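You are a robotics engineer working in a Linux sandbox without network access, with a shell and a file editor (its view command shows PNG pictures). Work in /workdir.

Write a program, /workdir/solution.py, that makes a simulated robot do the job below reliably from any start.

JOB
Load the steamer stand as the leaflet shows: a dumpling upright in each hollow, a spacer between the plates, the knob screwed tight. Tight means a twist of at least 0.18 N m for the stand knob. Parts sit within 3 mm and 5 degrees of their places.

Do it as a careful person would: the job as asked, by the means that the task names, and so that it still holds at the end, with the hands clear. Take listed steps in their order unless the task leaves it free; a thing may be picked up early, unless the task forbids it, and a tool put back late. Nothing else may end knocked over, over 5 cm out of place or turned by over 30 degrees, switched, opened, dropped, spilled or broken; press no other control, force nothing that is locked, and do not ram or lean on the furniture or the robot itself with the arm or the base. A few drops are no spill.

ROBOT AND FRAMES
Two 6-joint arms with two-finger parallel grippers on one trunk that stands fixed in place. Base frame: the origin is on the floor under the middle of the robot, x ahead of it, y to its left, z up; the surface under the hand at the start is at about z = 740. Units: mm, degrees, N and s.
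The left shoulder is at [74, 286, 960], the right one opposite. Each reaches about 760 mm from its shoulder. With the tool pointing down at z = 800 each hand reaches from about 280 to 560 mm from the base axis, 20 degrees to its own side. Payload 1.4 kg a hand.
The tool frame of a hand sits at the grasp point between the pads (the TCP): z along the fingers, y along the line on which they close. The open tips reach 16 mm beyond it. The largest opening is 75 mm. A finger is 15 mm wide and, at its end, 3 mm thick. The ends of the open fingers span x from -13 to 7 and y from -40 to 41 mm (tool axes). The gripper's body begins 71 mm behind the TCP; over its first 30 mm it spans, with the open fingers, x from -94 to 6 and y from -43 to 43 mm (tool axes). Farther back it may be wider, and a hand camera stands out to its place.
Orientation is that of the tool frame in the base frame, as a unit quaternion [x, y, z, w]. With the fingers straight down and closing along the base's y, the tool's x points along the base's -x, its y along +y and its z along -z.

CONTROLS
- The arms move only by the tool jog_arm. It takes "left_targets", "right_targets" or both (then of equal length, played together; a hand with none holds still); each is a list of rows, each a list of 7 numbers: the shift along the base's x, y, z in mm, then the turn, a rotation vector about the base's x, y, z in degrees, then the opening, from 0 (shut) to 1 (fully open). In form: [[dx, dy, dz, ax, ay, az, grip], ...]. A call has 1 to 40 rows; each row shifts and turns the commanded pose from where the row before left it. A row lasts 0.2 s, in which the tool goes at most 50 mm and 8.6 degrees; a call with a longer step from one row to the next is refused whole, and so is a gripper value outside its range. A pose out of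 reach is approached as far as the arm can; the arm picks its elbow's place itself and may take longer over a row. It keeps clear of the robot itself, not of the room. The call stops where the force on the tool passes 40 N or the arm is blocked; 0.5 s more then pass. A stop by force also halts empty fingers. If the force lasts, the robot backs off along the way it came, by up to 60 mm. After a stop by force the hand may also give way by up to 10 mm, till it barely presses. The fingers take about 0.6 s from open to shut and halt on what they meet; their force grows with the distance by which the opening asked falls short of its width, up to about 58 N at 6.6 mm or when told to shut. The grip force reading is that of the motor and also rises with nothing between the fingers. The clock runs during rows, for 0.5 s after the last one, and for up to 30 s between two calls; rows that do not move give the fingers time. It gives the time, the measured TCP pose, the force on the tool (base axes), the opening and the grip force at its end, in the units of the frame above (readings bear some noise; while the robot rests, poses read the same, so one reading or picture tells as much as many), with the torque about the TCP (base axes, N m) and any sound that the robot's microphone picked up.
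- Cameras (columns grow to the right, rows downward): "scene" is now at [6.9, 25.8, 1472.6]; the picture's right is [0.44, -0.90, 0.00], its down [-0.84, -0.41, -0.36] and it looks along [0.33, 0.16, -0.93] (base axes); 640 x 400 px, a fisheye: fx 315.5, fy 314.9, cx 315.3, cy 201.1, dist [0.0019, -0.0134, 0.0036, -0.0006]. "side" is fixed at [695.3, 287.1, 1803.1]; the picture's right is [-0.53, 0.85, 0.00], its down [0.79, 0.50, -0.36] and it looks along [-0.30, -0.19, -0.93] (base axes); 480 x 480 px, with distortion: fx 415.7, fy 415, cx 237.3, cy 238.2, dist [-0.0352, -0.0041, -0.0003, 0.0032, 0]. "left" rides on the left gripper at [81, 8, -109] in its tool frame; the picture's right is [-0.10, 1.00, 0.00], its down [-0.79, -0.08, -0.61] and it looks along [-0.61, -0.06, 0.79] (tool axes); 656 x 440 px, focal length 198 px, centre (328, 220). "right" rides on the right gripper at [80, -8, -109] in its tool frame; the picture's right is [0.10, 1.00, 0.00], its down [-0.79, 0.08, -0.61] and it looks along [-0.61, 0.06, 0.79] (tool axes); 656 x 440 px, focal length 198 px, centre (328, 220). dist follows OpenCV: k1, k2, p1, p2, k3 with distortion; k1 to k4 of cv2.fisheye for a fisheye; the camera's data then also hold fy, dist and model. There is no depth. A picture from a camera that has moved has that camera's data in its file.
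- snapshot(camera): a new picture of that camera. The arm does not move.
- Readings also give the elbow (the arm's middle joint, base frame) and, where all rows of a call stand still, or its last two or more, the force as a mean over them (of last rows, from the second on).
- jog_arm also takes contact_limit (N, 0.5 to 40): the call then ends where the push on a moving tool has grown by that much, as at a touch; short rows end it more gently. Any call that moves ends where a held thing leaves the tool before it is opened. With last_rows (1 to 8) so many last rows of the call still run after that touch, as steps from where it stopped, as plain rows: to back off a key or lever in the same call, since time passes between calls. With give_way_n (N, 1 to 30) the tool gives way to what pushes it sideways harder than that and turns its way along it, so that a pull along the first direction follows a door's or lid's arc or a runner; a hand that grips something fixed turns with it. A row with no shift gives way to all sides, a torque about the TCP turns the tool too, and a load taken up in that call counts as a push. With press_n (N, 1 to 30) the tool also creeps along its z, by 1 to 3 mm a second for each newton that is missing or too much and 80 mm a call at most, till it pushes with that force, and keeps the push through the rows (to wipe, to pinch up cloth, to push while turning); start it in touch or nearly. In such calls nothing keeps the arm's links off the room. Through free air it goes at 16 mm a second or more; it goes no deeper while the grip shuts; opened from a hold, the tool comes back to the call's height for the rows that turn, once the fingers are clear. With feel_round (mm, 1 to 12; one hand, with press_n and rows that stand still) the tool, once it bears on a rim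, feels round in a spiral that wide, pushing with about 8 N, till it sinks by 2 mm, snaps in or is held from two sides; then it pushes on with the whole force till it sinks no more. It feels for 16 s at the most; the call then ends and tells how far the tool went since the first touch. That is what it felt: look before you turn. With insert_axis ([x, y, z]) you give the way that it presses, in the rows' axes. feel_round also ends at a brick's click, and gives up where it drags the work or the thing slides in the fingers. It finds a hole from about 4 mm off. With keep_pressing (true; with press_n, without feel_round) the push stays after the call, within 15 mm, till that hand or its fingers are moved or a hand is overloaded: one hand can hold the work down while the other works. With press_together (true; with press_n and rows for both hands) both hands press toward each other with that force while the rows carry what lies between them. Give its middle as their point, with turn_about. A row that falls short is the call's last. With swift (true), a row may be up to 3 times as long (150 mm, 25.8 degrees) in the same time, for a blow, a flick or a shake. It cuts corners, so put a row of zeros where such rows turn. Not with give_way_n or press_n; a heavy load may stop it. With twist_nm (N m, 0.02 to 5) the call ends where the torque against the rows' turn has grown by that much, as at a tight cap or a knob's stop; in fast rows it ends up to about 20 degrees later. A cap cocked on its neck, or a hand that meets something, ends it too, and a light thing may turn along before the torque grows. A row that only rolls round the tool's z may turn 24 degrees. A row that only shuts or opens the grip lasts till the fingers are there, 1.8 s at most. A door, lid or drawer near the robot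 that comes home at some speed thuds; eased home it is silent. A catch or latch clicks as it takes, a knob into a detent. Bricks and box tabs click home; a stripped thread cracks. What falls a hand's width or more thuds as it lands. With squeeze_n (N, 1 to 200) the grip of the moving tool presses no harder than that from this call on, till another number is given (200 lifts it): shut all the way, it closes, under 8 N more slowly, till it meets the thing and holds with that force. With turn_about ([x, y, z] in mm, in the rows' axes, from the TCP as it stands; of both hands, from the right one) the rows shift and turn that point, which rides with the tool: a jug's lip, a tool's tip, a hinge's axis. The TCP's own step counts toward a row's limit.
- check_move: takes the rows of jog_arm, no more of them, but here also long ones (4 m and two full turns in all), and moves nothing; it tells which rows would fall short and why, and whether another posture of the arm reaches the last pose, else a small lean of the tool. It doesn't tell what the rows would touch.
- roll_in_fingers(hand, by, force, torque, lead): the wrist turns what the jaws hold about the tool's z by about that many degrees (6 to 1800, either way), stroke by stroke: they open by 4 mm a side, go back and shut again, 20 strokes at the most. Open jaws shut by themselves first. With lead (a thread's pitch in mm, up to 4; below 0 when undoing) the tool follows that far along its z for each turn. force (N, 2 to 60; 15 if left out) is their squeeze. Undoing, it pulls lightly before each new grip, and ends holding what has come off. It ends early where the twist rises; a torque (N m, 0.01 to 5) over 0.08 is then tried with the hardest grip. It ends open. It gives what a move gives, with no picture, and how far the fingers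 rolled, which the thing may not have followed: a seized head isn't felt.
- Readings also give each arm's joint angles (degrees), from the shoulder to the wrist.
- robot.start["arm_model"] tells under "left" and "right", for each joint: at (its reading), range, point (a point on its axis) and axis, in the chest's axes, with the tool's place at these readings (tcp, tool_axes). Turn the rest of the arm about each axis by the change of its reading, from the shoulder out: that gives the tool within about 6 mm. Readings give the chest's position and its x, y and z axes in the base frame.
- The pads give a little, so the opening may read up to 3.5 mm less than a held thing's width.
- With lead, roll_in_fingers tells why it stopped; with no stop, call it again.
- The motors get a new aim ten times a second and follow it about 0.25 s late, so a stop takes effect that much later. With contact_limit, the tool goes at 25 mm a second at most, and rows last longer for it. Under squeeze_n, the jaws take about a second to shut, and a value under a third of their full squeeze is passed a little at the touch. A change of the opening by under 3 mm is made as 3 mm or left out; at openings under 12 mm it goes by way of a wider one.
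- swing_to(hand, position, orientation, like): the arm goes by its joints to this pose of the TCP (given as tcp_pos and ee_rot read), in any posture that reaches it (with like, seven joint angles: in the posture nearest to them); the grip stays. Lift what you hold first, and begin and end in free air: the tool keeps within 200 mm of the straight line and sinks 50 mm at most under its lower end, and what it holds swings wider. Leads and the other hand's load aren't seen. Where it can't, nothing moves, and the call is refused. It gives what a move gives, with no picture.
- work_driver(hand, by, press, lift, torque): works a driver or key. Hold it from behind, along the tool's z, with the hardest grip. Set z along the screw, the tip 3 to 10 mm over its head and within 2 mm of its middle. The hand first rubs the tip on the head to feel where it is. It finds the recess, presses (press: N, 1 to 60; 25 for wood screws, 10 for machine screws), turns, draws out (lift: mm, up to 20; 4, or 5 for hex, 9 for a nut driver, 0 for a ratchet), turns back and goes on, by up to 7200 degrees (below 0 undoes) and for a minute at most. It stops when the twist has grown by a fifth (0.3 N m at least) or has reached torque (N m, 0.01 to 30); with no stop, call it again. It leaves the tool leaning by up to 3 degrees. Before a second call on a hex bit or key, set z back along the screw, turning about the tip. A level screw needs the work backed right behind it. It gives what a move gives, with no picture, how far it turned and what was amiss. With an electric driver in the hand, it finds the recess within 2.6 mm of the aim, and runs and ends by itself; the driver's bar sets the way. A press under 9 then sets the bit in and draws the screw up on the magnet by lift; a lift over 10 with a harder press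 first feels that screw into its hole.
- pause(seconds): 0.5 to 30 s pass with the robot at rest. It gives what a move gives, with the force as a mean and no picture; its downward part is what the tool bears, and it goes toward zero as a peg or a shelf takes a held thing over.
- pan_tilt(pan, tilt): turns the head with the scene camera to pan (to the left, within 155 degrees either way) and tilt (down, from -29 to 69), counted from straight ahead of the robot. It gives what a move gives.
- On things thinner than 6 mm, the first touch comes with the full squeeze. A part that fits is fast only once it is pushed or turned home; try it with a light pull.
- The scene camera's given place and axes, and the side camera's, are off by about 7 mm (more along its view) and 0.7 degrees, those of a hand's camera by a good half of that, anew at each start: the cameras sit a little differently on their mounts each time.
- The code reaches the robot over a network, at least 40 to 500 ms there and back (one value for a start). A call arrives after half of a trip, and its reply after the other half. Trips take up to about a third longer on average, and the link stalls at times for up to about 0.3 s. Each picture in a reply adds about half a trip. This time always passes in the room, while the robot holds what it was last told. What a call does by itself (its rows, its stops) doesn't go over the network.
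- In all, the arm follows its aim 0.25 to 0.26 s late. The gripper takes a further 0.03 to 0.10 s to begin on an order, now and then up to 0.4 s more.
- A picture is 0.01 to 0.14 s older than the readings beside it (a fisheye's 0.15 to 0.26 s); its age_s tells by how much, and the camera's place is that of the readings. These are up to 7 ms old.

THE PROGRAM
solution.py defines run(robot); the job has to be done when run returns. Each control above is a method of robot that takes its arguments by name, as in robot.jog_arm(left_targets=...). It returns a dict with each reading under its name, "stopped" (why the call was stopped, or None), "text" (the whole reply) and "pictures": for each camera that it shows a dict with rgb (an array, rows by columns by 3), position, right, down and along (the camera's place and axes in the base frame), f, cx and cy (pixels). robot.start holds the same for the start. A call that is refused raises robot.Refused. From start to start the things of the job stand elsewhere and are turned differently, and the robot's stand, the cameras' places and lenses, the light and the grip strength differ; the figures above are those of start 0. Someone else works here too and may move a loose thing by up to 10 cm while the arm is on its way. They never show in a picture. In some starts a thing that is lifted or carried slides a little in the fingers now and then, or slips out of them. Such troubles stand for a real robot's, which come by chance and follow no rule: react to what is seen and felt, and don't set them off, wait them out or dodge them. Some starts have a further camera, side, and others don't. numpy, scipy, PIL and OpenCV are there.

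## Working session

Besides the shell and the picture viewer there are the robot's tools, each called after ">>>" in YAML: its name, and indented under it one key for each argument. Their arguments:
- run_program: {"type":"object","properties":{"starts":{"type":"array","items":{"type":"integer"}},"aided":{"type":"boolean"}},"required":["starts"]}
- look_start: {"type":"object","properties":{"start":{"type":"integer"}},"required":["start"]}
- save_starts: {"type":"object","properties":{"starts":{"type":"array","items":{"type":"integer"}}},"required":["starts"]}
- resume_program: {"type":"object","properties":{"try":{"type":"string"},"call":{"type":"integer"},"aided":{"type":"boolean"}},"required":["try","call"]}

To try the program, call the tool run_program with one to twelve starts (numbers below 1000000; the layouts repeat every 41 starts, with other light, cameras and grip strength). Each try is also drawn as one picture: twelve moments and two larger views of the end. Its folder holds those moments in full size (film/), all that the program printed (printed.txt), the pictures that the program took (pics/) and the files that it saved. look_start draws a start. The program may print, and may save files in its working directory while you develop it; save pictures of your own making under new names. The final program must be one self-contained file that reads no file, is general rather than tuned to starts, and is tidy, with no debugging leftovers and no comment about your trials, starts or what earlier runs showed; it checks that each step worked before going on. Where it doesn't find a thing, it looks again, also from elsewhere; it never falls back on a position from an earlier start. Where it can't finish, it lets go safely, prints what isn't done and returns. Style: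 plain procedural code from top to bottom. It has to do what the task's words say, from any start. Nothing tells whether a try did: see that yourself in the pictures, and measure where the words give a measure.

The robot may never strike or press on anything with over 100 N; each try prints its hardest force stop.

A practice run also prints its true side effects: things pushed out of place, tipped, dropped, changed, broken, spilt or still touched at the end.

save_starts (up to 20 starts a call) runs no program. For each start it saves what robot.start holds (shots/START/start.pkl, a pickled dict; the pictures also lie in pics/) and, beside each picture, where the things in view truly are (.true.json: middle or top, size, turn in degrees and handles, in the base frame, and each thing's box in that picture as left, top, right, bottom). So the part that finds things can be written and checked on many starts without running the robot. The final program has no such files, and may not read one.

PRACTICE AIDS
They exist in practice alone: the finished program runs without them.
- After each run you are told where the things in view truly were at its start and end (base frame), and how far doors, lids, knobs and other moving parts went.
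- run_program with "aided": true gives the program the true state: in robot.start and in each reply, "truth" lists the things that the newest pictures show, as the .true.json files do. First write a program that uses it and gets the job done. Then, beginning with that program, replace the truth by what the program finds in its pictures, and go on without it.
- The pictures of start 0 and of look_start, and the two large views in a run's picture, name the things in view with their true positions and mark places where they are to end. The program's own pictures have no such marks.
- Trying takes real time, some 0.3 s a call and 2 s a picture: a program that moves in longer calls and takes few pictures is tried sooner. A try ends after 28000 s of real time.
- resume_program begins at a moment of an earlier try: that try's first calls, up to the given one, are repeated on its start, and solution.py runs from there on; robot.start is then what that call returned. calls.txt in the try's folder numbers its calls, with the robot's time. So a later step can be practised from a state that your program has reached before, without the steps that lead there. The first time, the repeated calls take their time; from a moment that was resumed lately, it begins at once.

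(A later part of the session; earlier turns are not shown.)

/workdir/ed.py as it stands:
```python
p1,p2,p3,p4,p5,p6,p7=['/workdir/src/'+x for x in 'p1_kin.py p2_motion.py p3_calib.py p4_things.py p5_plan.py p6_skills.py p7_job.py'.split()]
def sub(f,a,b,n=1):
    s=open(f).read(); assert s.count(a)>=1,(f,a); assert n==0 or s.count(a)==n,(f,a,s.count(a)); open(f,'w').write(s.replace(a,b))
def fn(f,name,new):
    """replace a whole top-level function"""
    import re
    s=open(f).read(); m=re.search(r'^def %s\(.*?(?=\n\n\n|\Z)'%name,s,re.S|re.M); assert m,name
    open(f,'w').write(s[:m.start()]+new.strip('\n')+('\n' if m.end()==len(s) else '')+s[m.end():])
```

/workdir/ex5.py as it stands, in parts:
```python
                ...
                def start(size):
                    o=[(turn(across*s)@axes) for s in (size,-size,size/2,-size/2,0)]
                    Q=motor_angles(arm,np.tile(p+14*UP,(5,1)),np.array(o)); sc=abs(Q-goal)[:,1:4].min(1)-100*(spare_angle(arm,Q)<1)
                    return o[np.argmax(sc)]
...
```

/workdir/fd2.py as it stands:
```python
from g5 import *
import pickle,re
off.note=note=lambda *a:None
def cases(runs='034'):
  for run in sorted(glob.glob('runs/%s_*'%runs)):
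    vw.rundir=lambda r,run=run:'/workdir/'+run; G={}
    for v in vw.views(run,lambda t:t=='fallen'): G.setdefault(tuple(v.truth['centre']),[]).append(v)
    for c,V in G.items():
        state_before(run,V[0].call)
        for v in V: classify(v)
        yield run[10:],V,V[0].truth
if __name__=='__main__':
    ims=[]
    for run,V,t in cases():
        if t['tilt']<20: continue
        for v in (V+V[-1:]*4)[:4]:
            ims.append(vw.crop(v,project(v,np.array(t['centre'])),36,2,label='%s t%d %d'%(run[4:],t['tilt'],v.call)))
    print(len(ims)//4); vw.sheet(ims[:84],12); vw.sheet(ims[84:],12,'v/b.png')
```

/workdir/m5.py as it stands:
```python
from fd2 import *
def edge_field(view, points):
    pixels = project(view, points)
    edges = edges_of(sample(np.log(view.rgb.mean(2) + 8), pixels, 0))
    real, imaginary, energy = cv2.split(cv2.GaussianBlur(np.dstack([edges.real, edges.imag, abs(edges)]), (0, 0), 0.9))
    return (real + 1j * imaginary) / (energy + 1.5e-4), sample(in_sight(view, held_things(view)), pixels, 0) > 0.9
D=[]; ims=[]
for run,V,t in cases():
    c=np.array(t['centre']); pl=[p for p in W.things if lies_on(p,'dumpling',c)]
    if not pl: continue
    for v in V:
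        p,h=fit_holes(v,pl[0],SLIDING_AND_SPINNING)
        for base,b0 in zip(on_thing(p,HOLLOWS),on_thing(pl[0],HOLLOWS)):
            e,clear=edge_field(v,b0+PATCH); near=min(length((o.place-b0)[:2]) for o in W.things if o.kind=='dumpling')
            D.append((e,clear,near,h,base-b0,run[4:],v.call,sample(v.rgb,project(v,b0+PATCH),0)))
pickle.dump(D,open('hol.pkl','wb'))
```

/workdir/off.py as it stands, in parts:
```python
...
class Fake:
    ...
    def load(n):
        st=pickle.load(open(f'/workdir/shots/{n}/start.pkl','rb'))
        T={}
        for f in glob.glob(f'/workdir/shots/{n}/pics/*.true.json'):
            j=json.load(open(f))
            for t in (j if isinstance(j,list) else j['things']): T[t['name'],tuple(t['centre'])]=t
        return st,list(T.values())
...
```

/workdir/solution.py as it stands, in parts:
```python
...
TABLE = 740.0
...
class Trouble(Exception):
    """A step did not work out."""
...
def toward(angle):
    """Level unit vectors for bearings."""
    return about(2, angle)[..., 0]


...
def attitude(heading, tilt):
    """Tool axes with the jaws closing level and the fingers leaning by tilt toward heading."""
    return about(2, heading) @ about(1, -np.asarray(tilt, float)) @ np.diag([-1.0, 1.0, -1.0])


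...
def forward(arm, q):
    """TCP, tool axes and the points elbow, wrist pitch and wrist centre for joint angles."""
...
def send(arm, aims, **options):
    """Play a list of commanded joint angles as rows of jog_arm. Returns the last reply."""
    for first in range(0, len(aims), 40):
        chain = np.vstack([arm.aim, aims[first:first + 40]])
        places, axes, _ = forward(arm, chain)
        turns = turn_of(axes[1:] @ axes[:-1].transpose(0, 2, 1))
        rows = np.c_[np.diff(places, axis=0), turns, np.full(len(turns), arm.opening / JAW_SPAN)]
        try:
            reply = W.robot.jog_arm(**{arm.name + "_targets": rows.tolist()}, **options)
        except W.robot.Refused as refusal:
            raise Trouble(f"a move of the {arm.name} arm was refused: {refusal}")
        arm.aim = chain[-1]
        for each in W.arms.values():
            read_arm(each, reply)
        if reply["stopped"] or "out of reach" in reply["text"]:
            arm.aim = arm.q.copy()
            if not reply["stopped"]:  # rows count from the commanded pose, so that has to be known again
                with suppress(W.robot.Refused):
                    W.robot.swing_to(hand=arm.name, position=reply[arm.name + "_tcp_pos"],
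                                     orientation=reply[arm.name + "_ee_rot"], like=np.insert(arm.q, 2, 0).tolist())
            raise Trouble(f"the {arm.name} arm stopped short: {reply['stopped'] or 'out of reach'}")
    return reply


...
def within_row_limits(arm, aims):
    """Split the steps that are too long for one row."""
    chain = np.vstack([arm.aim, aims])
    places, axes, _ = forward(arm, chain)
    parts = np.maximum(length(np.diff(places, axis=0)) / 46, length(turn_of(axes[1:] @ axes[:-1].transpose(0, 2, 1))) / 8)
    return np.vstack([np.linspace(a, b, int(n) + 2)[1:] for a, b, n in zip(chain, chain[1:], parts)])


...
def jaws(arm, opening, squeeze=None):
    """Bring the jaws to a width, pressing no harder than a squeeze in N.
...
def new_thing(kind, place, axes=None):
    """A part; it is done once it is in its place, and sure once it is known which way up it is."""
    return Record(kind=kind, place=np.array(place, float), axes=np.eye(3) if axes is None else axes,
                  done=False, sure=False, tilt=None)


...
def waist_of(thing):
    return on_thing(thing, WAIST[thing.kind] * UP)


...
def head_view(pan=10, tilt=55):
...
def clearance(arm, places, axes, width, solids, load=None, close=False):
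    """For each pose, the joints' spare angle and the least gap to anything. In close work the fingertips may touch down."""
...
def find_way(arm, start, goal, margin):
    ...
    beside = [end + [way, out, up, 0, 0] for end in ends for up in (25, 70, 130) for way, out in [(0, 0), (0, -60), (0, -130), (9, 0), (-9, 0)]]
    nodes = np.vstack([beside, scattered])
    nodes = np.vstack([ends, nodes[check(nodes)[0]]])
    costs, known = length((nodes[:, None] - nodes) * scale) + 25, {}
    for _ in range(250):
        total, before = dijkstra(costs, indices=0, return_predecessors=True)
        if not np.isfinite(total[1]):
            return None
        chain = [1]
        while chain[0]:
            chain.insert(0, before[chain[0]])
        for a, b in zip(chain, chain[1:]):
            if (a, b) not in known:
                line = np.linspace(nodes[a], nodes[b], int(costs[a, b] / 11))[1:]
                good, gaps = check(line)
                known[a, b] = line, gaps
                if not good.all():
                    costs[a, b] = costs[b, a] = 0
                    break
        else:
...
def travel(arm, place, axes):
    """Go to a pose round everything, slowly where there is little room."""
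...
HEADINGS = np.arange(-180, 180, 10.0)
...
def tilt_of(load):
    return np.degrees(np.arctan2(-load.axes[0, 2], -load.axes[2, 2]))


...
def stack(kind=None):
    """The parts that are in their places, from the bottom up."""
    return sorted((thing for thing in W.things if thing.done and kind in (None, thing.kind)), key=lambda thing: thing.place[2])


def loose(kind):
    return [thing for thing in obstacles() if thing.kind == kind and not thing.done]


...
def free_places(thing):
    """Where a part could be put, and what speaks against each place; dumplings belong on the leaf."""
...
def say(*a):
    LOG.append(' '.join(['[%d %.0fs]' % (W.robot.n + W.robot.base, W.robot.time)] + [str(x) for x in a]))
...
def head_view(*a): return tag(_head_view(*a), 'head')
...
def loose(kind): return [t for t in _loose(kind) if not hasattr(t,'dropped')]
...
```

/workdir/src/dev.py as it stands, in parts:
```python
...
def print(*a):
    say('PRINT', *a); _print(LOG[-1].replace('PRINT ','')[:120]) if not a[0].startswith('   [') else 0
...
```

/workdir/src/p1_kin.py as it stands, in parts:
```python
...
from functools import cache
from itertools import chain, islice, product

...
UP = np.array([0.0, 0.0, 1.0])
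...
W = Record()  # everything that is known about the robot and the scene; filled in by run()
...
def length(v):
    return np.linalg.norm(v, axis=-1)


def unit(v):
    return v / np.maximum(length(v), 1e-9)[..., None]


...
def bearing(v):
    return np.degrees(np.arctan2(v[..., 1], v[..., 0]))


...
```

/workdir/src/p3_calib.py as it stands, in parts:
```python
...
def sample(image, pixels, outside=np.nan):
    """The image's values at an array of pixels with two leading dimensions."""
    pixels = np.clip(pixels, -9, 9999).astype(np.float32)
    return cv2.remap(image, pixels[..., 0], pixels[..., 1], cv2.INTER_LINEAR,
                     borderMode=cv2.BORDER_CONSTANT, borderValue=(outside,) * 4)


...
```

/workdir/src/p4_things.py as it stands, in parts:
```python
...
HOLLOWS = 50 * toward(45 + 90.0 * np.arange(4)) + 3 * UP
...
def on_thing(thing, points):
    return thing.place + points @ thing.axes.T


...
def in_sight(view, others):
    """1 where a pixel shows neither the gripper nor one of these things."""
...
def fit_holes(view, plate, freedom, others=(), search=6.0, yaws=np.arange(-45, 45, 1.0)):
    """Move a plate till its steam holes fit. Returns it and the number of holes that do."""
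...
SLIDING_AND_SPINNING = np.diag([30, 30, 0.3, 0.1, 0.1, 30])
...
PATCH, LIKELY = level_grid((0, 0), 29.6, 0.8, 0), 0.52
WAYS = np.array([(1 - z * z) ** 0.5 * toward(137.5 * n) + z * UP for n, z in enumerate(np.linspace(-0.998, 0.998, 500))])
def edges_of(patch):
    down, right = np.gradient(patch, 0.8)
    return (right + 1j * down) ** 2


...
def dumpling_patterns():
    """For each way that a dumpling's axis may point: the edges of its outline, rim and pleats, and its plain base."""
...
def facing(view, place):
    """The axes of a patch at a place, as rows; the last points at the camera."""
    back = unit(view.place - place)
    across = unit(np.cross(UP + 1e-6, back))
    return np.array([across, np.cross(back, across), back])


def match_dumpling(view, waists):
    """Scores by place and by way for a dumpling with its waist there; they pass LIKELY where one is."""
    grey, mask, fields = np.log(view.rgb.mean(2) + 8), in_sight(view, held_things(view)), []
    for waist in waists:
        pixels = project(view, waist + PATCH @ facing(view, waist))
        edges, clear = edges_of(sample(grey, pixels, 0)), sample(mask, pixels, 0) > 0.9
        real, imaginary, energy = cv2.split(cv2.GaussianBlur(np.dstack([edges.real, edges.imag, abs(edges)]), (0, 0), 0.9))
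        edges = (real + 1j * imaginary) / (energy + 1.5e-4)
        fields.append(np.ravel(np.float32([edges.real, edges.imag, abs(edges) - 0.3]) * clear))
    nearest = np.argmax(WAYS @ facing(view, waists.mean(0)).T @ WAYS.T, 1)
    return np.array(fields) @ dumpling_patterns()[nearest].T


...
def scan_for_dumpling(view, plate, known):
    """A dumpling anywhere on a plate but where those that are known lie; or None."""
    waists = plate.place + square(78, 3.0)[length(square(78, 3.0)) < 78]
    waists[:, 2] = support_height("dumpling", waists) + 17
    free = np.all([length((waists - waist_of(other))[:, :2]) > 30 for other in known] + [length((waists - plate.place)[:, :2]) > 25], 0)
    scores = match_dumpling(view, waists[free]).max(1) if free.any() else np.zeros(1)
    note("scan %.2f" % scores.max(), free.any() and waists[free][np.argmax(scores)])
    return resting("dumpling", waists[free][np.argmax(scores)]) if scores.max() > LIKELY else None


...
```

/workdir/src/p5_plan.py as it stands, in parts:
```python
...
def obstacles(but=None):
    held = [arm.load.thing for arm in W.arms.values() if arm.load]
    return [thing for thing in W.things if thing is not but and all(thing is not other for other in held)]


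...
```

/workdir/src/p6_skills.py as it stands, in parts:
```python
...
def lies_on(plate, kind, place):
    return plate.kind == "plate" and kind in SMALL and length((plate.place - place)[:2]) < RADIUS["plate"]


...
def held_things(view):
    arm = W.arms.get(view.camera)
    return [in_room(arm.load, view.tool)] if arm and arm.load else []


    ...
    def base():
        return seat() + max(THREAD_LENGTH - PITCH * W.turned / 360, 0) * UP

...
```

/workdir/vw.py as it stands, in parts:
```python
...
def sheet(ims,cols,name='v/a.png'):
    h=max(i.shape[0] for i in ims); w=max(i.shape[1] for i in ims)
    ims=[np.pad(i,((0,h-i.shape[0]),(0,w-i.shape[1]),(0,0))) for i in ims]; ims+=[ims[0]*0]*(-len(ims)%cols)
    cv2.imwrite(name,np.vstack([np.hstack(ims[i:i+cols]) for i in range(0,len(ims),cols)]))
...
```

View /workdir/v/a.png

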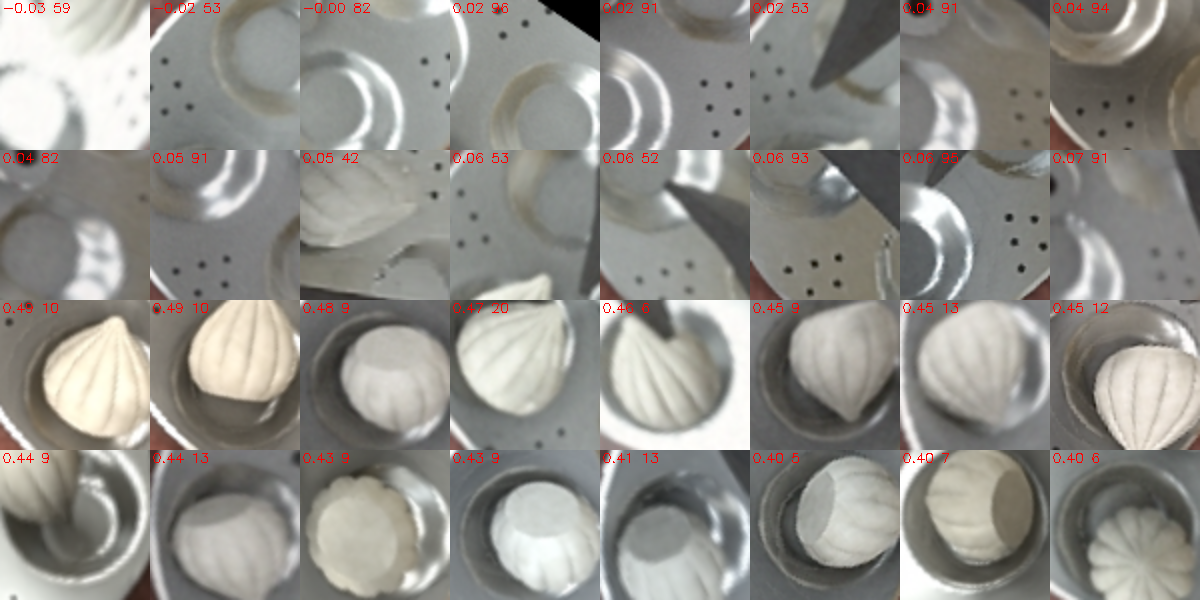

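```bash
cd /workdir && sed -i 's/e,clear=edge_field(v,b0+PATCH); near=min(length((o.place-b0)/b0=base; e,clear=edge_field(v,b0+PATCH); near=min(length((o.place-b0)/' m5.py && python3 m5.py 2>&1 | tail && cat > m6.py <<'EOF'
from fd2 import *
D=pickle.load(open('hol.pkl','rb')); P=PATCH[...,0]+1j*PATCH[...,1]
print(np.bincount([d[3] for d in D[::4]]))
D=[d for d in D if d[3]>=7]
def score(e,clear,r0,r1):
    ring=(abs(P)>r0)&(abs(P)<r1)&clear
    return (e*np.conj(P/abs(P))**2).real[ring].sum()/(ring.sum()+40)
for r0,r1 in ((13,17),(12,16),(12,18)):
    S=np.array([(score(e,c,r0,r1),near,c.mean()) for e,c,near,*_ in D])
    for nm,m in (('empty',S[:,1]>40),('partly',(S[:,1]<40)&(S[:,1]>24)),('full',S[:,1]<24)):
        m=m&(S[:,2]>.5); print(r0,r1,nm,m.sum(),np.percentile(S[m,0],[0,2,5,10,25,50,75,90,95,98,100]))
S=np.array([score(e,c,13,17) for e,c,*_ in D])
lo=sorted([n for n in range(len(D)) if D[n][2]>40 and D[n][1].mean()>.5],key=lambda n:S[n])[:16]; hi=sorted([n for n in range(len(D)) if D[n][2]<24],key=lambda n:-S[n])[:8]
for n in lo+hi:
    im=cv2.resize(vw.bgr(D[n][-1]),None,fx=2,fy=2); cv2.putText(im,'%.2f %d'%(S[n],D[n][2]),(2,12),0,.45,(0,0,255)); ims=globals().setdefault('ims',[]); ims.append(im)
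vw.sheet(ims,8)
EOF
python3 m6.py 2>&1 | tail -30
```

```text
[ 1  0  2  1  1  0  0  2  2  0  0  1  1  3  4  6 11 11  9  8  4  3  2  4  1]
13 17 empty 156 [0.07 0.27 0.33 0.39 0.56 0.67 0.74 0.79 0.81 0.83 0.86]
13 17 partly 31 [0.06 0.07 0.2  0.36 0.46 0.6  0.7  0.75 0.8  0.82 0.84]
13 17 full 64 [-0.06  0.03  0.05  0.09  0.14  0.21  0.29  0.4   0.43  0.61  0.7 ]
12 16 empty 156 [0.04 0.25 0.3  0.37 0.53 0.63 0.75 0.79 0.82 0.82 0.85]
12 16 partly 31 [-0.03  0.03  0.21  0.38  0.43  0.61  0.7   0.75  0.8   0.83  0.83]
12 16 full 64 [-0.06 -0.02  0.01  0.04  0.1   0.16  0.26  0.37  0.42  0.56  0.74]
12 18 empty 156 [0.07 0.26 0.31 0.36 0.52 0.63 0.72 0.76 0.78 0.79 0.83]
12 18 partly 31 [0.08 0.08 0.19 0.35 0.44 0.59 0.68 0.71 0.75 0.81 0.83]
12 18 full 64 [-0.07  0.04  0.06  0.1   0.14  0.21  0.29  0.39  0.43  0.57  0.7 ]
```

View /workdir/v/a.png

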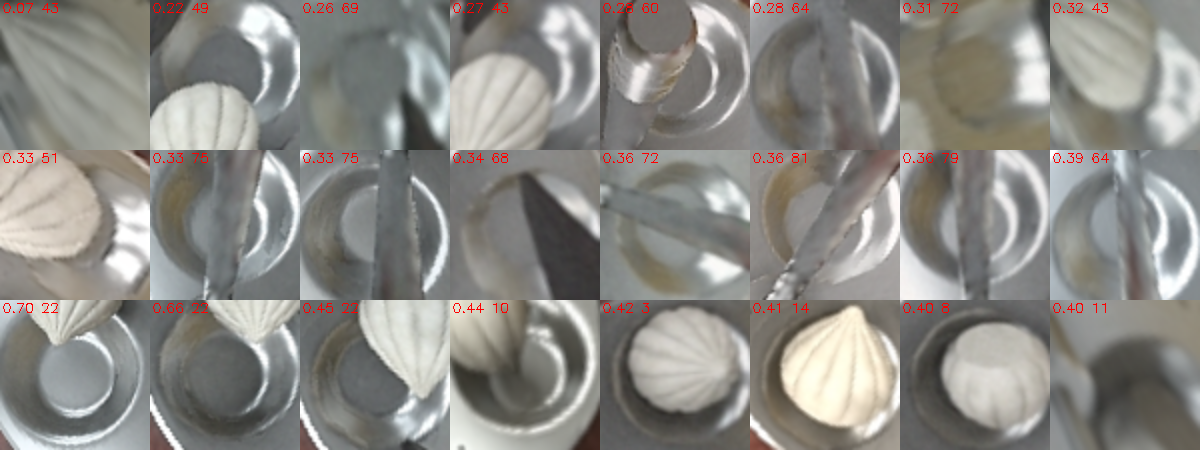

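```bash
cd /workdir && cat > e1.py <<'EOF'
from ed import *
fn(p4,'match_dumpling','''def edge_fields(view, patches):
    """For each patch of points, the directions of the edges there and which points are in sight."""
    grey, mask = np.log(view.rgb.mean(2) + 8), in_sight(view, held_things(view))
    for pixels in (project(view, patch) for patch in patches):
        edges = edges_of(sample(grey, pixels, 0))
        real, imaginary, energy = cv2.split(cv2.GaussianBlur(np.dstack([edges.real, edges.imag, abs(edges)]), (0, 0), 0.9))
        yield (real + 1j * imaginary) / (energy + 1.5e-4), sample(mask, pixels, 0) > 0.9


def bare_floors(view, place):
    """The hollows near a place whose round floors can be seen; they look much like a dumpling's base."""
    plates = [plate for plate in obstacles() if plate.kind == "plate" and length((plate.place - place)[:2]) < 95]
    if not plates:
        return []
    floors = on_thing(fit_holes(view, max(plates, key=lambda plate: plate.place[2]), SLIDING_AND_SPINNING)[0], HOLLOWS)
    ring = np.exp(-2j * np.radians(bearing(PATCH))) * (abs(length(PATCH) - 15) < 2)
    return [floor for floor, (edges, clear) in zip(floors, edge_fields(view, floors[:, None, None] + PATCH))
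            if (edges * ring)[clear].real.sum() > 0.43 * (abs(ring)[clear].sum() + 40)]


def match_dumpling(view, waists):
    """Scores by place and by way for a dumpling with its waist there; they pass LIKELY where one is."""
    patches = (waist + PATCH @ facing(view, waist) for waist in waists)
    fields = [np.ravel(np.float32([edges.real, edges.imag, abs(edges) - 0.3]) * clear) for edges, clear in edge_fields(view, patches)]
    nearest = np.argmax(WAYS @ facing(view, waists.mean(0)).T @ WAYS.T, 1)
    scores = np.array(fields) @ dumpling_patterns()[nearest].T
    for floor in bare_floors(view, waists.mean(0)):
        scores[length(np.cross(unit(waists - view.place), floor + 4 * UP - view.place)) < 20] *= 0.5
    return scores''')
EOF
python3 e1.py; cat > m3.py <<'EOF'
from fd2 import *
t0=time.time(); rng=np.random.default_rng(0)
for run,V,t in cases():
    c=np.array(t['centre']); me=min([o for o in W.things if o.kind=='dumpling'],key=lambda o:length(o.place+20*UP-c)); W.things.remove(me)
    pl=[p for p in W.things if lies_on(p,'dumpling',c)]; sc=[]
    if not pl: continue
    known=[o for o in W.things if o.kind=='dumpling']
    for v in V:
        off.note=lambda *a:sc.append(a[0][5:]); f=scan_for_dumpling(v,pl[0],known); sc[-1]+='' if f is None else '(%.0f)'%length((f.place-c)[:2])
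        off.note=lambda *a:sc.append('n'+a[0][5:]); f=scan_for_dumpling(v,pl[0],known+[me])
        if f is not None: sc[-1]+='(%.0f)'%min(length((f.place-o.place)[:2]) for o in known+[me])
    print(run[4:],t['tilt'],' '.join(sc))
print('%.0fs'%(time.time()-t0))
EOF
python3 m3.py 2>&1 | tail -30
```

```text
0 128 0.60(10) n0.41 0.55(12) n0.37 0.51 n0.42
0 69 0.90(11) n0.38 0.91(15) n0.42 0.91(8) n0.39
0 128 0.64(6) n0.36
13 104 0.65(4) n0.52 0.69(5) n0.49 0.61(11) n0.50 0.72(5) n0.43
13 71 0.79(8) n0.36 0.76(6) n0.39 0.86(8) n0.42
13 97 0.81(8) n0.44 0.64(10) n0.48 0.85(3) n0.42
13 129 0.55(8) n0.34 0.63(4) n0.34 0.59(17) n0.38
18 152 0.60(5) n0.48 0.60(9) n0.38 0.44 n0.45 0.72(12) n0.41
18 112 0.86(5) n0.59(31) 0.79(5) n0.55(32) 0.77(5) n0.47 0.84(5) n0.53(31)
18 71 0.72(4) n0.46 0.59(4) n0.41 0.86(4) n0.45
3 22 0.67(5) n0.36 0.50 n0.46 0.76(17) n0.36 0.59(1) n0.37
3 121 0.47 n0.42 0.78(10) n0.41 0.55(5) n0.47 0.74(8) n0.59(33)
3 71 0.86(4) n0.42 0.86(3) n0.37 0.81(7) n0.39
3 92 0.70(10) n0.41 0.71(8) n0.47 0.64(12) n0.43
3 92 0.70(9) n0.45 0.57(9) n0.46 0.84(15) n0.50
6 94 0.73(12) n0.46 0.75(12) n0.47 0.70(14) n0.45 0.71(14) n0.45
6 115 0.75(12) n0.60(65) 0.68(12) n0.55(31) 0.71(6) n0.30 0.70(12) n0.56(50)
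6 71 0.85(14) n0.40 0.65(11) n0.40 0.89(17) n0.60(32)
6 44 0.69(6) n0.46 0.76(10) n0.46 0.75(6) n0.53(31)
6 12 0.77(11) n0.35 0.79(10) n0.45 0.65(6) n0.48
9 89 0.86(8) n0.51 0.77(8) n0.49 0.85(10) n0.34 0.55(4) n0.46
9 125 0.66(13) n0.35 0.66(11) n0.29 0.56(11) n0.45 0.65(11) n0.38
9 152 0.54(13) n0.37
9 71 0.74(15) n0.45 0.61(12) n0.34 0.79(12) n0.40
147s
```

```bash
cd /workdir && cat > e1.py <<'EOF'
from ed import *
sub(p4,'''    free = np.all([length((waists - waist_of(other))[:, :2]) > 30 for other in known] + [length((waists - plate.place)[:, :2]) > 25], 0)
''','''    apart = [length(np.cross(unit(waists - view.place), on_thing(other, 16 * UP) - view.place)) > 27 for other in known]
    free = np.all(apart + [length((waists - plate.place)[:, :2]) > 25], 0)
''')
sub(p1,'from itertools import chain, islice, product','from itertools import chain, islice, product')
sub(p2,'''        chain = np.vstack([arm.aim, aims[first:first + 40]])
        places, axes, _ = forward(arm, chain)''','''        places, axes, _ = forward(arm, np.vstack([arm.aim, aims[first:first + 40]]))''')
sub(p2,'''        arm.aim = chain[-1]
''','''        arm.aim = np.array(aims[first:first + 40][-1])
''')
sub(p2,'''    chain = np.vstack([arm.aim, aims])
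    places, axes, _ = forward(arm, chain)''','''    path = np.vstack([arm.aim, aims])
    places, axes, _ = forward(arm, path)''')
sub(p2,'zip(chain, chain[1:], parts)','zip(path, path[1:], parts)')
s=open(p5).read().replace('chain = [1]','route = [1]').replace('while chain[0]','while route[0]').replace('chain.insert(0, before[chain[0]])','route.insert(0, before[route[0]])').replace('zip(chain, chain[1:])','zip(route, route[1:])'); open(p5,'w').write(s)
EOF
python3 e1.py; grep -n "chain" src/p*.py; cat ex4.py build.sh lg.py; cat > ex10.py <<'EOF'
_run = run
_take = take
N = {}
def take(arm, thing, load, heading):
    _take(arm, thing, load, heading)
    if load.tilt is not None: return
    N[thing.kind] = N.get(thing.kind, 0) + 1
    where = PLAN_DROPS.get((thing.kind, N[thing.kind]))
    if not where: return
    w = RNG.uniform(0, 360)
    if where == 'stack': site = stack('plate')[-1].place + 48 * toward(w) + 12 * UP
    elif where == 'plate' and loose('plate'): site = min(loose('plate'), key=lambda p: length(p.place - arm.foot)).place + 45 * toward(w) + 12 * UP
    else:
        pl, c = free_places(new_thing('dumpling', [0, 0, 0])); pl = pl[(pl[:, 2] > TABLE) == (where == 'tray')]
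        site = pl[np.argmin(length(pl - [370, arm.foot[1] / 3, TABLE]) + RNG.uniform(0, 120, len(pl)))]
    t0 = tilt_of(arm.load)
    for up in (30, 50, 70, 95):
        opts = [(h, dt) for h in HEADINGS for dt in (-85, 85, -72, 72) if -50 < t0 + dt < 88]
        P = np.tile(site + up * UP, (len(opts), 1)); A = attitude(np.array([o[0] for o in opts]), np.array([t0 + o[1] for o in opts]))
        sp, g = clearance(arm, P, A, 50, obstacles(), arm.load); good = np.flatnonzero((sp > 4) & (g > 7))
        for n in RNG.permutation(good)[:3]:
            with suppress(NoWay):
                travel(arm, P[n], A[n]); say('RELEASE', thing.kind, where, site, up)
                jaws(arm, 52); W.robot.pause(seconds=1.5)
                raise Trouble('DELIBERATE drop')
    say('no pose to drop', where)
def body(robot):
    global RNG, PLAN_DROPS
    RNG = np.random.default_rng(int(abs(robot.start['left_tcp_pos'][0]) * 100))
    PLAN_DROPS = {('dumpling', 1): 'tray', ('dumpling', 3): 'plate', ('dumpling', 6): 'stack', ('dumpling', 9): 'table', ('dumpling', 14): 'stack', ('spacer', 2): 'table', ('knob', 1): 'table'}
    _run(robot)
    head_view(); robot.pan_tilt(pan=150, tilt=-25); robot.snapshot(camera='scene')
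EOF
./build.sh ex10.py; python3 -c "import solution"; tail -5 solution.py
```

```text
src/p1_kin.py:8:from itertools import chain, islice, product
src/p5_plan.py:70:    """A short chain of nodes that keeps a margin (less near its ends), with the gaps along it; or None."""
src/p6_skills.py:108:    for view in chain([view], islice(views_of(waist), 3)):
def body(robot): _run(robot)
#!/bin/bash
# ./build.sh            -> final program; ./build.sh FILE -> dev build with FILE as main (defines body(robot))
cd /workdir
if [ -z "$1" ]; then cat src/p*.py > solution.py
else (cat src/p*.py src/dev.py $1; echo; echo "def run(robot): dev_run(robot, body)") > solution.py; fi
python3 -c "import ast;ast.parse(open('solution.py').read())" && wc -l solution.py
"""lg.py RUN A B : log lines between two calls"""
import sys,glob,re
for l in open(sorted(glob.glob(f'/workdir/runs/{sys.argv[1]}*'))[0]+'/log.txt'):
    m=re.match(r'\[(\d+) ',l)
    if m and int(sys.argv[2])<=int(m[1])<=int(sys.argv[3]) and (len(sys.argv)<5 or re.search(sys.argv[4],l)): print(re.sub(r'\s+',' ',l).replace('[ ','[')[:170])
2477 solution.py
    PLAN_DROPS = {('dumpling', 1): 'tray', ('dumpling', 3): 'plate', ('dumpling', 6): 'stack', ('dumpling', 9): 'table', ('dumpling', 14): 'stack', ('spacer', 2): 'table', ('knob', 1): 'table'}
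    _run(robot)
    head_view(); robot.pan_tilt(pan=150, tilt=-25); robot.snapshot(camera='scene')

def run(robot): dev_run(robot, body)
```

>>> run_program:
  starts: [0,2,9,18,20,22]
  aided: true

```text
start 0: the program ran to its end; ended at 2970 s after 1353 calls; force stops 0; side effects: steam dumpling on the floor; picture: runs/035_start0/film.png
truly, at the start (base frame, mm): steamer stand middle [475.0, 20.0, 824.0], turned 41.0 degrees; steamer plate middle [346.0, 215.0, 754.0], turned -90.0 degrees; rice dumpling middle [315.0, -153.0, 764.0], turned -86.0 degrees; rice dumpling middle [319.0, -221.0, 764.0], turned -49.0 degrees; rice dumpling middle [324.0, -288.0, 764.0], turned -12.0 degrees; rice dumpling middle [328.0, -356.0, 764.0], turned 25.0 degrees; brass spacer middle [636.0, -52.0, 752.0], turned -112.0 degrees; steamer plate middle [382.0, 470.0, 754.0], turned -95.0 degrees; rice dumpling middle [382.0, -148.0, 764.0], turned -49.0 degrees; rice dumpling middle [387.0, -216.0, 764.0], turned -12.0 degrees; rice dumpling middle [392.0, -284.0, 764.0], turned 25.0 degrees; rice dumpling middle [396.0, -352.0, 764.0], turned 62.0 degrees; brass spacer middle [605.0, -131.0, 752.0], turned -62.0 degrees; steamer plate middle [518.0, 315.0, 754.0], turned -50.0 degrees; rice dumpling middle [450.0, -144.0, 764.0], turned -12.0 degrees; rice dumpling middle [455.0, -211.0, 764.0], turned 25.0 degrees
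truly, at the end (base frame, mm): steamer stand middle [308.0, 29.0, 824.0], turned 52.0 degrees; steamer plate middle [307.0, 29.0, 776.0], turned -47.0 degrees; rice dumpling middle [260.0, 29.0, 837.0], turned 100.0 degrees; rice dumpling middle [259.0, 29.0, 785.0], turned 41.0 degrees; rice dumpling middle [541.0, -149.0, 13.0], turned -7.0 degrees; rice dumpling middle [308.0, 78.0, 889.0], turned 35.0 degrees; brass spacer middle [307.0, 29.0, 854.0], turned -63.0 degrees; steamer plate middle [307.0, 29.0, 880.0], turned -137.0 degrees; rice dumpling middle [310.0, 80.0, 785.0], turned 112.0 degrees; rice dumpling middle [306.0, -22.0, 785.0], turned -62.0 degrees; rice dumpling middle [357.0, 28.0, 837.0], turned 75.0 degrees; rice dumpling middle [308.0, -21.0, 837.0], turned 92.0 degrees; brass spacer middle [308.0, 29.0, 802.0], turned -32.0 degrees; steamer plate middle [308.0, 30.0, 828.0], turned -136.0 degrees; rice dumpling middle [358.0, 28.0, 889.0], turned 58.0 degrees; rice dumpling middle [357.0, 28.0, 785.0], turned 65.0 degrees
[109 239s] Trying again: DELIBERATE drop.
[318 614s] Trying again: DELIBERATE drop.
[500 1048s] Trying again: DELIBERATE drop.
[720 1533s] Trying again: DELIBERATE drop.
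[957 2048s] Trying again: DELIBERATE drop.
[1139 2448s] Trying again: no dumpling has been found.
[1195 2589s] Trying again: no dumpling has been found.
[1251 2728s] Trying again: no dumpling has been found.
[1307 2866s] Trying again: no dumpling has been found.
[1342 2947s] Trying again: neither arm can move the dumpling.
[1343 2951s] Trying again: neither arm can move the dumpling.
[1344 2953s] Trying again: neither arm can move the dumpling.
[1345 2955s] Trying again: neither arm can move the dumpling.
[1346 2958s] Giving up: neither arm can move the dumpling. Not done: 1 x knob, 1 x dumpling, tightening the knob.
real 1872 cpu 502

start 2: the program ran to its end; ended at 1800 s after 828 calls; force stops 0; side effects: none; picture: runs/035_start2/film.png
truly, at the start (base frame, mm): steamer stand middle [545.0, 21.0, 824.0], turned 177.0 degrees; steamer plate middle [424.0, 198.0, 754.0], turned -96.0 degrees; rice dumpling middle [334.0, -177.0, 764.0], turned -91.0 degrees; rice dumpling middle [333.0, -245.0, 764.0], turned -54.0 degrees; rice dumpling middle [331.0, -313.0, 764.0], turned -17.0 degrees; rice dumpling middle [330.0, -381.0, 764.0], turned 20.0 degrees; brass spacer middle [683.0, -62.0, 752.0], turned -160.0 degrees; steamer plate middle [410.0, 416.0, 754.0], turned -67.0 degrees; rice dumpling middle [402.0, -179.0, 764.0], turned -54.0 degrees; rice dumpling middle [401.0, -247.0, 764.0], turned -17.0 degrees; rice dumpling middle [399.0, -315.0, 764.0], turned 20.0 degrees; rice dumpling middle [397.0, -382.0, 764.0], turned 57.0 degrees; brass spacer middle [711.0, -106.0, 752.0], turned -99.0 degrees; steamer plate middle [568.0, 315.0, 754.0], turned -50.0 degrees; rice dumpling middle [470.0, -180.0, 764.0], turned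 -17.0 degrees; rice dumpling middle [469.0, -248.0, 764.0], turned 20.0 degrees
truly, at the end (base frame, mm): steamer stand middle [358.0, -52.0, 824.0], turned 157.0 degrees; steamer plate middle [358.0, -52.0, 776.0], turned 40.0 degrees; rice dumpling middle [458.0, -40.0, 761.0], turned 89.0 degrees; rice dumpling middle [310.0, -48.0, 785.0], turned 56.0 degrees; rice dumpling middle [364.0, -1.0, 785.0], turned 13.0 degrees; rice dumpling middle [330.0, -381.0, 764.0], turned 20.0 degrees; brass spacer middle [358.0, -52.0, 802.0], turned -118.0 degrees; steamer plate middle [410.0, 416.0, 754.0], turned -67.0 degrees; rice dumpling middle [410.0, -56.0, 837.0], turned 56.0 degrees; rice dumpling middle [354.0, -102.0, 785.0], turned -79.0 degrees; rice dumpling middle [363.0, -2.0, 837.0], turned 7.0 degrees; rice dumpling middle [353.0, -101.0, 837.0], turned 77.0 degrees; brass spacer middle [743.0, -122.0, 750.0], turned 71.0 degrees; steamer plate middle [359.0, -53.0, 828.0], turned -50.0 degrees; rice dumpling middle [470.0, -180.0, 764.0], turned -17.0 degrees; rice dumpling middle [408.0, -57.0, 785.0], turned 40.0 degrees
[113 246s] Trying again: DELIBERATE drop.
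[327 636s] Trying again: DELIBERATE drop.
[428 842s] Trying again: DELIBERATE drop.
[628 1290s] Trying again: the right arm stopped short: stopped in row 8 (right hand): the held thing left the tool; the 
[746 1580s] Trying again: neither arm can set the fallen spacer upright.
[814 1769s] Trying again: neither arm can set the fallen spacer upright.
[815 1772s] Trying again: neither arm can set the fallen spacer upright.
[816 1774s] Trying again: neither arm can set the fallen spacer upright.
[817 1776s] Trying again: neither arm can set the fallen spacer upright.
[818 1778s] Trying again: neither arm can set the fallen spacer upright.
[819 1780s] Trying again: neither arm can set the fallen spacer upright.
[820 1782s] Giving up: neither arm can set the fallen spacer upright. Not done: 1 x plate, 1 x spacer, 1 x knob, 4 x dum
real 1203 cpu 291

start 9: the program ran to its end; ended at 275 s after 141 calls; force stops 0; side effects: none; picture: runs/035_start9/film.png
truly, at the start (base frame, mm): steamer stand middle [515.0, 225.0, 824.0], turned -57.0 degrees; steamer plate middle [396.0, 415.0, 754.0], turned -90.0 degrees; rice dumpling middle [369.0, 75.0, 764.0], turned -91.0 degrees; rice dumpling middle [368.0, 7.0, 764.0], turned -54.0 degrees; rice dumpling middle [367.0, -61.0, 764.0], turned -17.0 degrees; rice dumpling middle [365.0, -129.0, 764.0], turned 20.0 degrees; brass spacer middle [620.0, 78.0, 752.0], turned -36.0 degrees; steamer plate middle [439.0, 647.0, 754.0], turned -89.0 degrees; rice dumpling middle [437.0, 74.0, 764.0], turned -54.0 degrees; rice dumpling middle [436.0, 6.0, 764.0], turned -17.0 degrees; rice dumpling middle [435.0, -62.0, 764.0], turned 20.0 degrees; rice dumpling middle [433.0, -130.0, 764.0], turned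 57.0 degrees; brass spacer middle [688.0, 41.0, 752.0], turned -124.0 degrees; steamer plate middle [568.0, 515.0, 754.0], turned -50.0 degrees; rice dumpling middle [505.0, 73.0, 764.0], turned -17.0 degrees; rice dumpling middle [504.0, 5.0, 764.0], turned 20.0 degrees
truly, at the end (base frame, mm): steamer stand middle [369.0, 220.0, 824.0], turned -57.0 degrees; steamer plate middle [369.0, 220.0, 776.0], turned -103.0 degrees; rice dumpling middle [383.0, 104.0, 761.0], turned 102.0 degrees; rice dumpling middle [368.0, 7.0, 764.0], turned -54.0 degrees; rice dumpling middle [367.0, -61.0, 764.0], turned -17.0 degrees; rice dumpling middle [365.0, -129.0, 764.0], turned 20.0 degrees; brass spacer middle [620.0, 78.0, 752.0], turned -36.0 degrees; steamer plate middle [439.0, 647.0, 754.0], turned -89.0 degrees; rice dumpling middle [437.0, 74.0, 764.0], turned -54.0 degrees; rice dumpling middle [436.0, 6.0, 764.0], turned -17.0 degrees; rice dumpling middle [435.0, -62.0, 764.0], turned 20.0 degrees; rice dumpling middle [433.0, -130.0, 764.0], turned 57.0 degrees; brass spacer middle [688.0, 41.0, 752.0], turned -124.0 degrees; steamer plate middle [568.0, 515.0, 754.0], turned -50.0 degrees; rice dumpling middle [505.0, 73.0, 764.0], turned -17.0 degrees; rice dumpling middle [504.0, 5.0, 764.0], turned 20.0 degrees
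[105 212s] Trying again: DELIBERATE drop.
[127 249s] Trying again: neither arm can set the fallen dumpling upright.
[128 252s] Trying again: neither arm can set the fallen dumpling upright.
[129 253s] Trying again: neither arm can set the fallen dumpling upright.
[130 255s] Trying again: neither arm can set the fallen dumpling upright.
[131 257s] Trying again: neither arm can set the fallen dumpling upright.
[132 258s] Trying again: neither arm can set the fallen dumpling upright.
[133 260s] Trying again: neither arm can set the fallen dumpling upright.
[134 262s] Giving up: neither arm can set the fallen dumpling upright. Not done: 2 x plate, 2 x spacer, 1 x knob, 12 x d
real 236 cpu 38

start 18: the program ran to its end; ended at 349 s after 142 calls; force stops 0; side effects: none; picture: runs/035_start18/film.png
truly, at the start (base frame, mm): steamer stand middle [497.0, 171.0, 824.0], turned 48.0 degrees; steamer plate middle [399.0, 363.0, 754.0], turned -89.0 degrees; rice dumpling middle [352.0, 11.0, 764.0], turned -90.0 degrees; rice dumpling middle [351.0, -57.0, 764.0], turned -53.0 degrees; rice dumpling middle [351.0, -125.0, 764.0], turned -16.0 degrees; rice dumpling middle [351.0, -193.0, 764.0], turned 21.0 degrees; brass spacer middle [616.0, 102.0, 752.0], turned -100.0 degrees; steamer plate middle [418.0, 591.0, 754.0], turned -83.0 degrees; rice dumpling middle [420.0, 11.0, 764.0], turned -53.0 degrees; rice dumpling middle [419.0, -57.0, 764.0], turned -16.0 degrees; rice dumpling middle [419.0, -125.0, 764.0], turned 21.0 degrees; rice dumpling middle [419.0, -193.0, 764.0], turned 58.0 degrees; brass spacer middle [646.0, 48.0, 752.0], turned -121.0 degrees; steamer plate middle [568.0, 465.0, 754.0], turned -50.0 degrees; rice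 dumpling middle [488.0, 11.0, 764.0], turned -16.0 degrees; rice dumpling middle [487.0, -57.0, 764.0], turned 21.0 degrees
truly, at the end (base frame, mm): steamer stand middle [378.0, 160.0, 824.0], turned 48.0 degrees; steamer plate middle [377.0, 160.0, 776.0], turned -114.0 degrees; rice dumpling middle [352.0, 11.0, 764.0], turned -90.0 degrees; rice dumpling middle [351.0, -57.0, 764.0], turned -53.0 degrees; rice dumpling middle [351.0, -125.0, 764.0], turned -16.0 degrees; brass spacer middle [616.0, 102.0, 752.0], turned -100.0 degrees; steamer plate middle [418.0, 591.0, 754.0], turned -83.0 degrees; rice dumpling middle [433.0, 39.0, 764.0], turned 53.0 degrees; rice dumpling middle [419.0, -57.0, 764.0], turned -16.0 degrees; rice dumpling middle [419.0, -125.0, 764.0], turned 21.0 degrees; rice dumpling middle [419.0, -193.0, 764.0], turned 58.0 degrees; brass spacer middle [646.0, 48.0, 752.0], turned -121.0 degrees; steamer plate middle [568.0, 465.0, 754.0], turned -50.0 degrees; rice dumpling middle [488.0, 11.0, 764.0], turned -16.0 degrees; rice dumpling middle [487.0, -57.0, 764.0], turned 21.0 degrees; rice dumpling middle [487.0, -125.0, 764.0], turned 58.0 degrees
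[106 265s] Trying again: DELIBERATE drop.
[128 316s] Trying again: neither arm can set the fallen dumpling upright.
[129 319s] Trying again: neither arm can set the fallen dumpling upright.
[130 322s] Trying again: neither arm can set the fallen dumpling upright.
[131 324s] Trying again: neither arm can set the fallen dumpling upright.
[132 326s] Trying again: neither arm can set the fallen dumpling upright.
[133 328s] Trying again: neither arm can set the fallen dumpling upright.
[134 330s] Trying again: neither arm can set the fallen dumpling upright.
[135 332s] Giving up: neither arm can set the fallen dumpling upright. Not done: 2 x plate, 2 x spacer, 1 x knob, 12 x d
real 252 cpu 39

start 20: the program ran to its end; ended at 1743 s after 785 calls; force stops 0; side effects: steam dumpling on the floor; picture: runs/035_start20/film.png
truly, at the start (base frame, mm): steamer stand middle [420.0, 32.0, 824.0], turned -87.0 degrees; steamer plate middle [337.0, 239.0, 754.0], turned -93.0 degrees; rice dumpling middle [309.0, -128.0, 764.0], turned -92.0 degrees; rice dumpling middle [307.0, -196.0, 764.0], turned -55.0 degrees; rice dumpling middle [304.0, -264.0, 764.0], turned -18.0 degrees; rice dumpling middle [301.0, -332.0, 764.0], turned 19.0 degrees; brass spacer middle [525.0, 0.0, 752.0], turned 82.0 degrees; steamer plate middle [407.0, 525.0, 754.0], turned -32.0 degrees; rice dumpling middle [377.0, -131.0, 764.0], turned -55.0 degrees; rice dumpling middle [374.0, -199.0, 764.0], turned -18.0 degrees; rice dumpling middle [371.0, -267.0, 764.0], turned 19.0 degrees; rice dumpling middle [369.0, -335.0, 764.0], turned 56.0 degrees; brass spacer middle [581.0, -48.0, 752.0], turned -56.0 degrees; steamer plate middle [518.0, 365.0, 754.0],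 turned -50.0 degrees; rice dumpling middle [445.0, -134.0, 764.0], turned -18.0 degrees; rice dumpling middle [442.0, -202.0, 764.0], turned 19.0 degrees
truly, at the end (base frame, mm): steamer stand middle [317.0, 43.0, 824.0], turned -97.0 degrees; steamer plate middle [317.0, 42.0, 776.0], turned -44.0 degrees; rice dumpling middle [316.0, 93.0, 837.0], turned -73.0 degrees; rice dumpling middle [318.0, 92.0, 785.0], turned 56.0 degrees; rice dumpling middle [366.0, 42.0, 785.0], turned 1.0 degrees; rice dumpling middle [318.0, -6.0, 889.0], turned 28.0 degrees; brass spacer middle [317.0, 43.0, 802.0], turned 74.0 degrees; steamer plate middle [317.0, 43.0, 880.0], turned -134.0 degrees; rice dumpling middle [318.0, -9.0, 837.0], turned -38.0 degrees; rice dumpling middle [270.0, 41.0, 785.0], turned 82.0 degrees; rice dumpling middle [455.0, 239.0, 13.0], turned 61.0 degrees; rice dumpling middle [269.0, 41.0, 837.0], turned 122.0 degrees; brass spacer middle [317.0, 43.0, 854.0], turned 123.0 degrees; steamer plate middle [317.0, 43.0, 828.0], turned -134.0 degrees; rice dumpling middle [315.0, 93.0, 889.0], turned -41.0 degrees; rice dumpling middle [318.0, -8.0, 785.0], turned -32.0 degrees
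[110 258s] Trying again: DELIBERATE drop.
[334 732s] Trying again: DELIBERATE drop.
[467 1079s] Trying again: DELIBERATE drop.
[578 1308s] Trying again: DELIBERATE drop.
[708 1568s] Trying again: DELIBERATE drop.
[770 1702s] Trying again: neither arm can move the dumpling.
[771 1706s] Trying again: neither arm can move the dumpling.
[772 1708s] Trying again: neither arm can move the dumpling.
[773 1711s] Trying again: neither arm can move the dumpling.
[774 1714s] Trying again: neither arm can move the dumpling.
[775 1717s] Trying again: neither arm can move the dumpling.
[776 1720s] Trying again: neither arm can move the dumpling.
[777 1722s] Trying again: neither arm can move the dumpling.
[778 1725s] Giving up: neither arm can move the dumpling. Not done: 1 x knob, 1 x dumpling, tightening the knob.
real 1162 cpu 227

start 22: the program ran to its end; ended at 1227 s after 582 calls; force stops 0; side effects: none; picture: runs/035_start22/film.png
truly, at the start (base frame, mm): steamer stand middle [434.0, 151.0, 824.0], turned -24.0 degrees; steamer plate middle [360.0, 350.0, 754.0], turned -84.0 degrees; rice dumpling middle [309.0, 3.0, 764.0], turned -88.0 degrees; rice dumpling middle [311.0, -65.0, 764.0], turned -51.0 degrees; rice dumpling middle [313.0, -133.0, 764.0], turned -14.0 degrees; rice dumpling middle [315.0, -201.0, 764.0], turned 23.0 degrees; brass spacer middle [633.0, 116.0, 752.0], turned -76.0 degrees; steamer plate middle [350.0, 610.0, 754.0], turned -67.0 degrees; rice dumpling middle [377.0, 5.0, 764.0], turned -51.0 degrees; rice dumpling middle [379.0, -63.0, 764.0], turned -14.0 degrees; rice dumpling middle [381.0, -131.0, 764.0], turned 23.0 degrees; rice dumpling middle [383.0, -199.0, 764.0], turned 60.0 degrees; brass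 spacer middle [539.0, 7.0, 752.0], turned -150.0 degrees; steamer plate middle [518.0, 465.0, 754.0], turned -50.0 degrees; rice dumpling middle [445.0, 7.0, 764.0], turned -14.0 degrees; rice dumpling middle [447.0, -61.0, 764.0], turned 23.0 degrees
truly, at the end (base frame, mm): steamer stand middle [333.0, 145.0, 824.0], turned -34.0 degrees; steamer plate middle [332.0, 145.0, 776.0], turned 151.0 degrees; rice dumpling middle [399.0, 594.0, 757.0], turned -31.0 degrees; rice dumpling middle [311.0, -65.0, 764.0], turned -51.0 degrees; rice dumpling middle [313.0, -133.0, 764.0], turned -14.0 degrees; rice dumpling middle [315.0, -201.0, 764.0], turned 23.0 degrees; brass spacer middle [633.0, 116.0, 752.0], turned -76.0 degrees; steamer plate middle [350.0, 610.0, 754.0], turned -68.0 degrees; rice dumpling middle [345.0, 97.0, 785.0], turned 5.0 degrees; rice dumpling middle [379.0, -63.0, 764.0], turned -14.0 degrees; rice dumpling middle [381.0, -131.0, 764.0], turned 23.0 degrees; rice dumpling middle [383.0, -199.0, 764.0], turned 60.0 degrees; brass spacer middle [539.0, 7.0, 752.0], turned -150.0 degrees; steamer plate middle [582.0, 477.0, 754.0], turned -45.0 degrees; rice dumpling middle [445.0, 7.0, 764.0], turned -14.0 degrees; rice dumpling middle [447.0, -61.0, 764.0], turned 23.0 degrees
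[113 256s] Trying again: DELIBERATE drop.
[194 424s] Trying again: DELIBERATE drop.
[234 511s] Trying again: the dumpling has left the fingers.
[310 673s] Trying again: the dumpling has left the fingers.
[339 728s] Trying again: the dumpling has left the fingers.
[373 797s] Trying again: the dumpling has left the fingers.
[432 919s] Trying again: the dumpling has left the fingers.
[486 1028s] Trying again: the dumpling has left the fingers.
[527 1113s] Trying again: the dumpling has left the fingers.
[573 1210s] Giving up: the dumpling has left the fingers. Not done: 2 x plate, 2 x spacer, 1 x knob, 11 x dumpling, tigh
real 825 cpu 197
```

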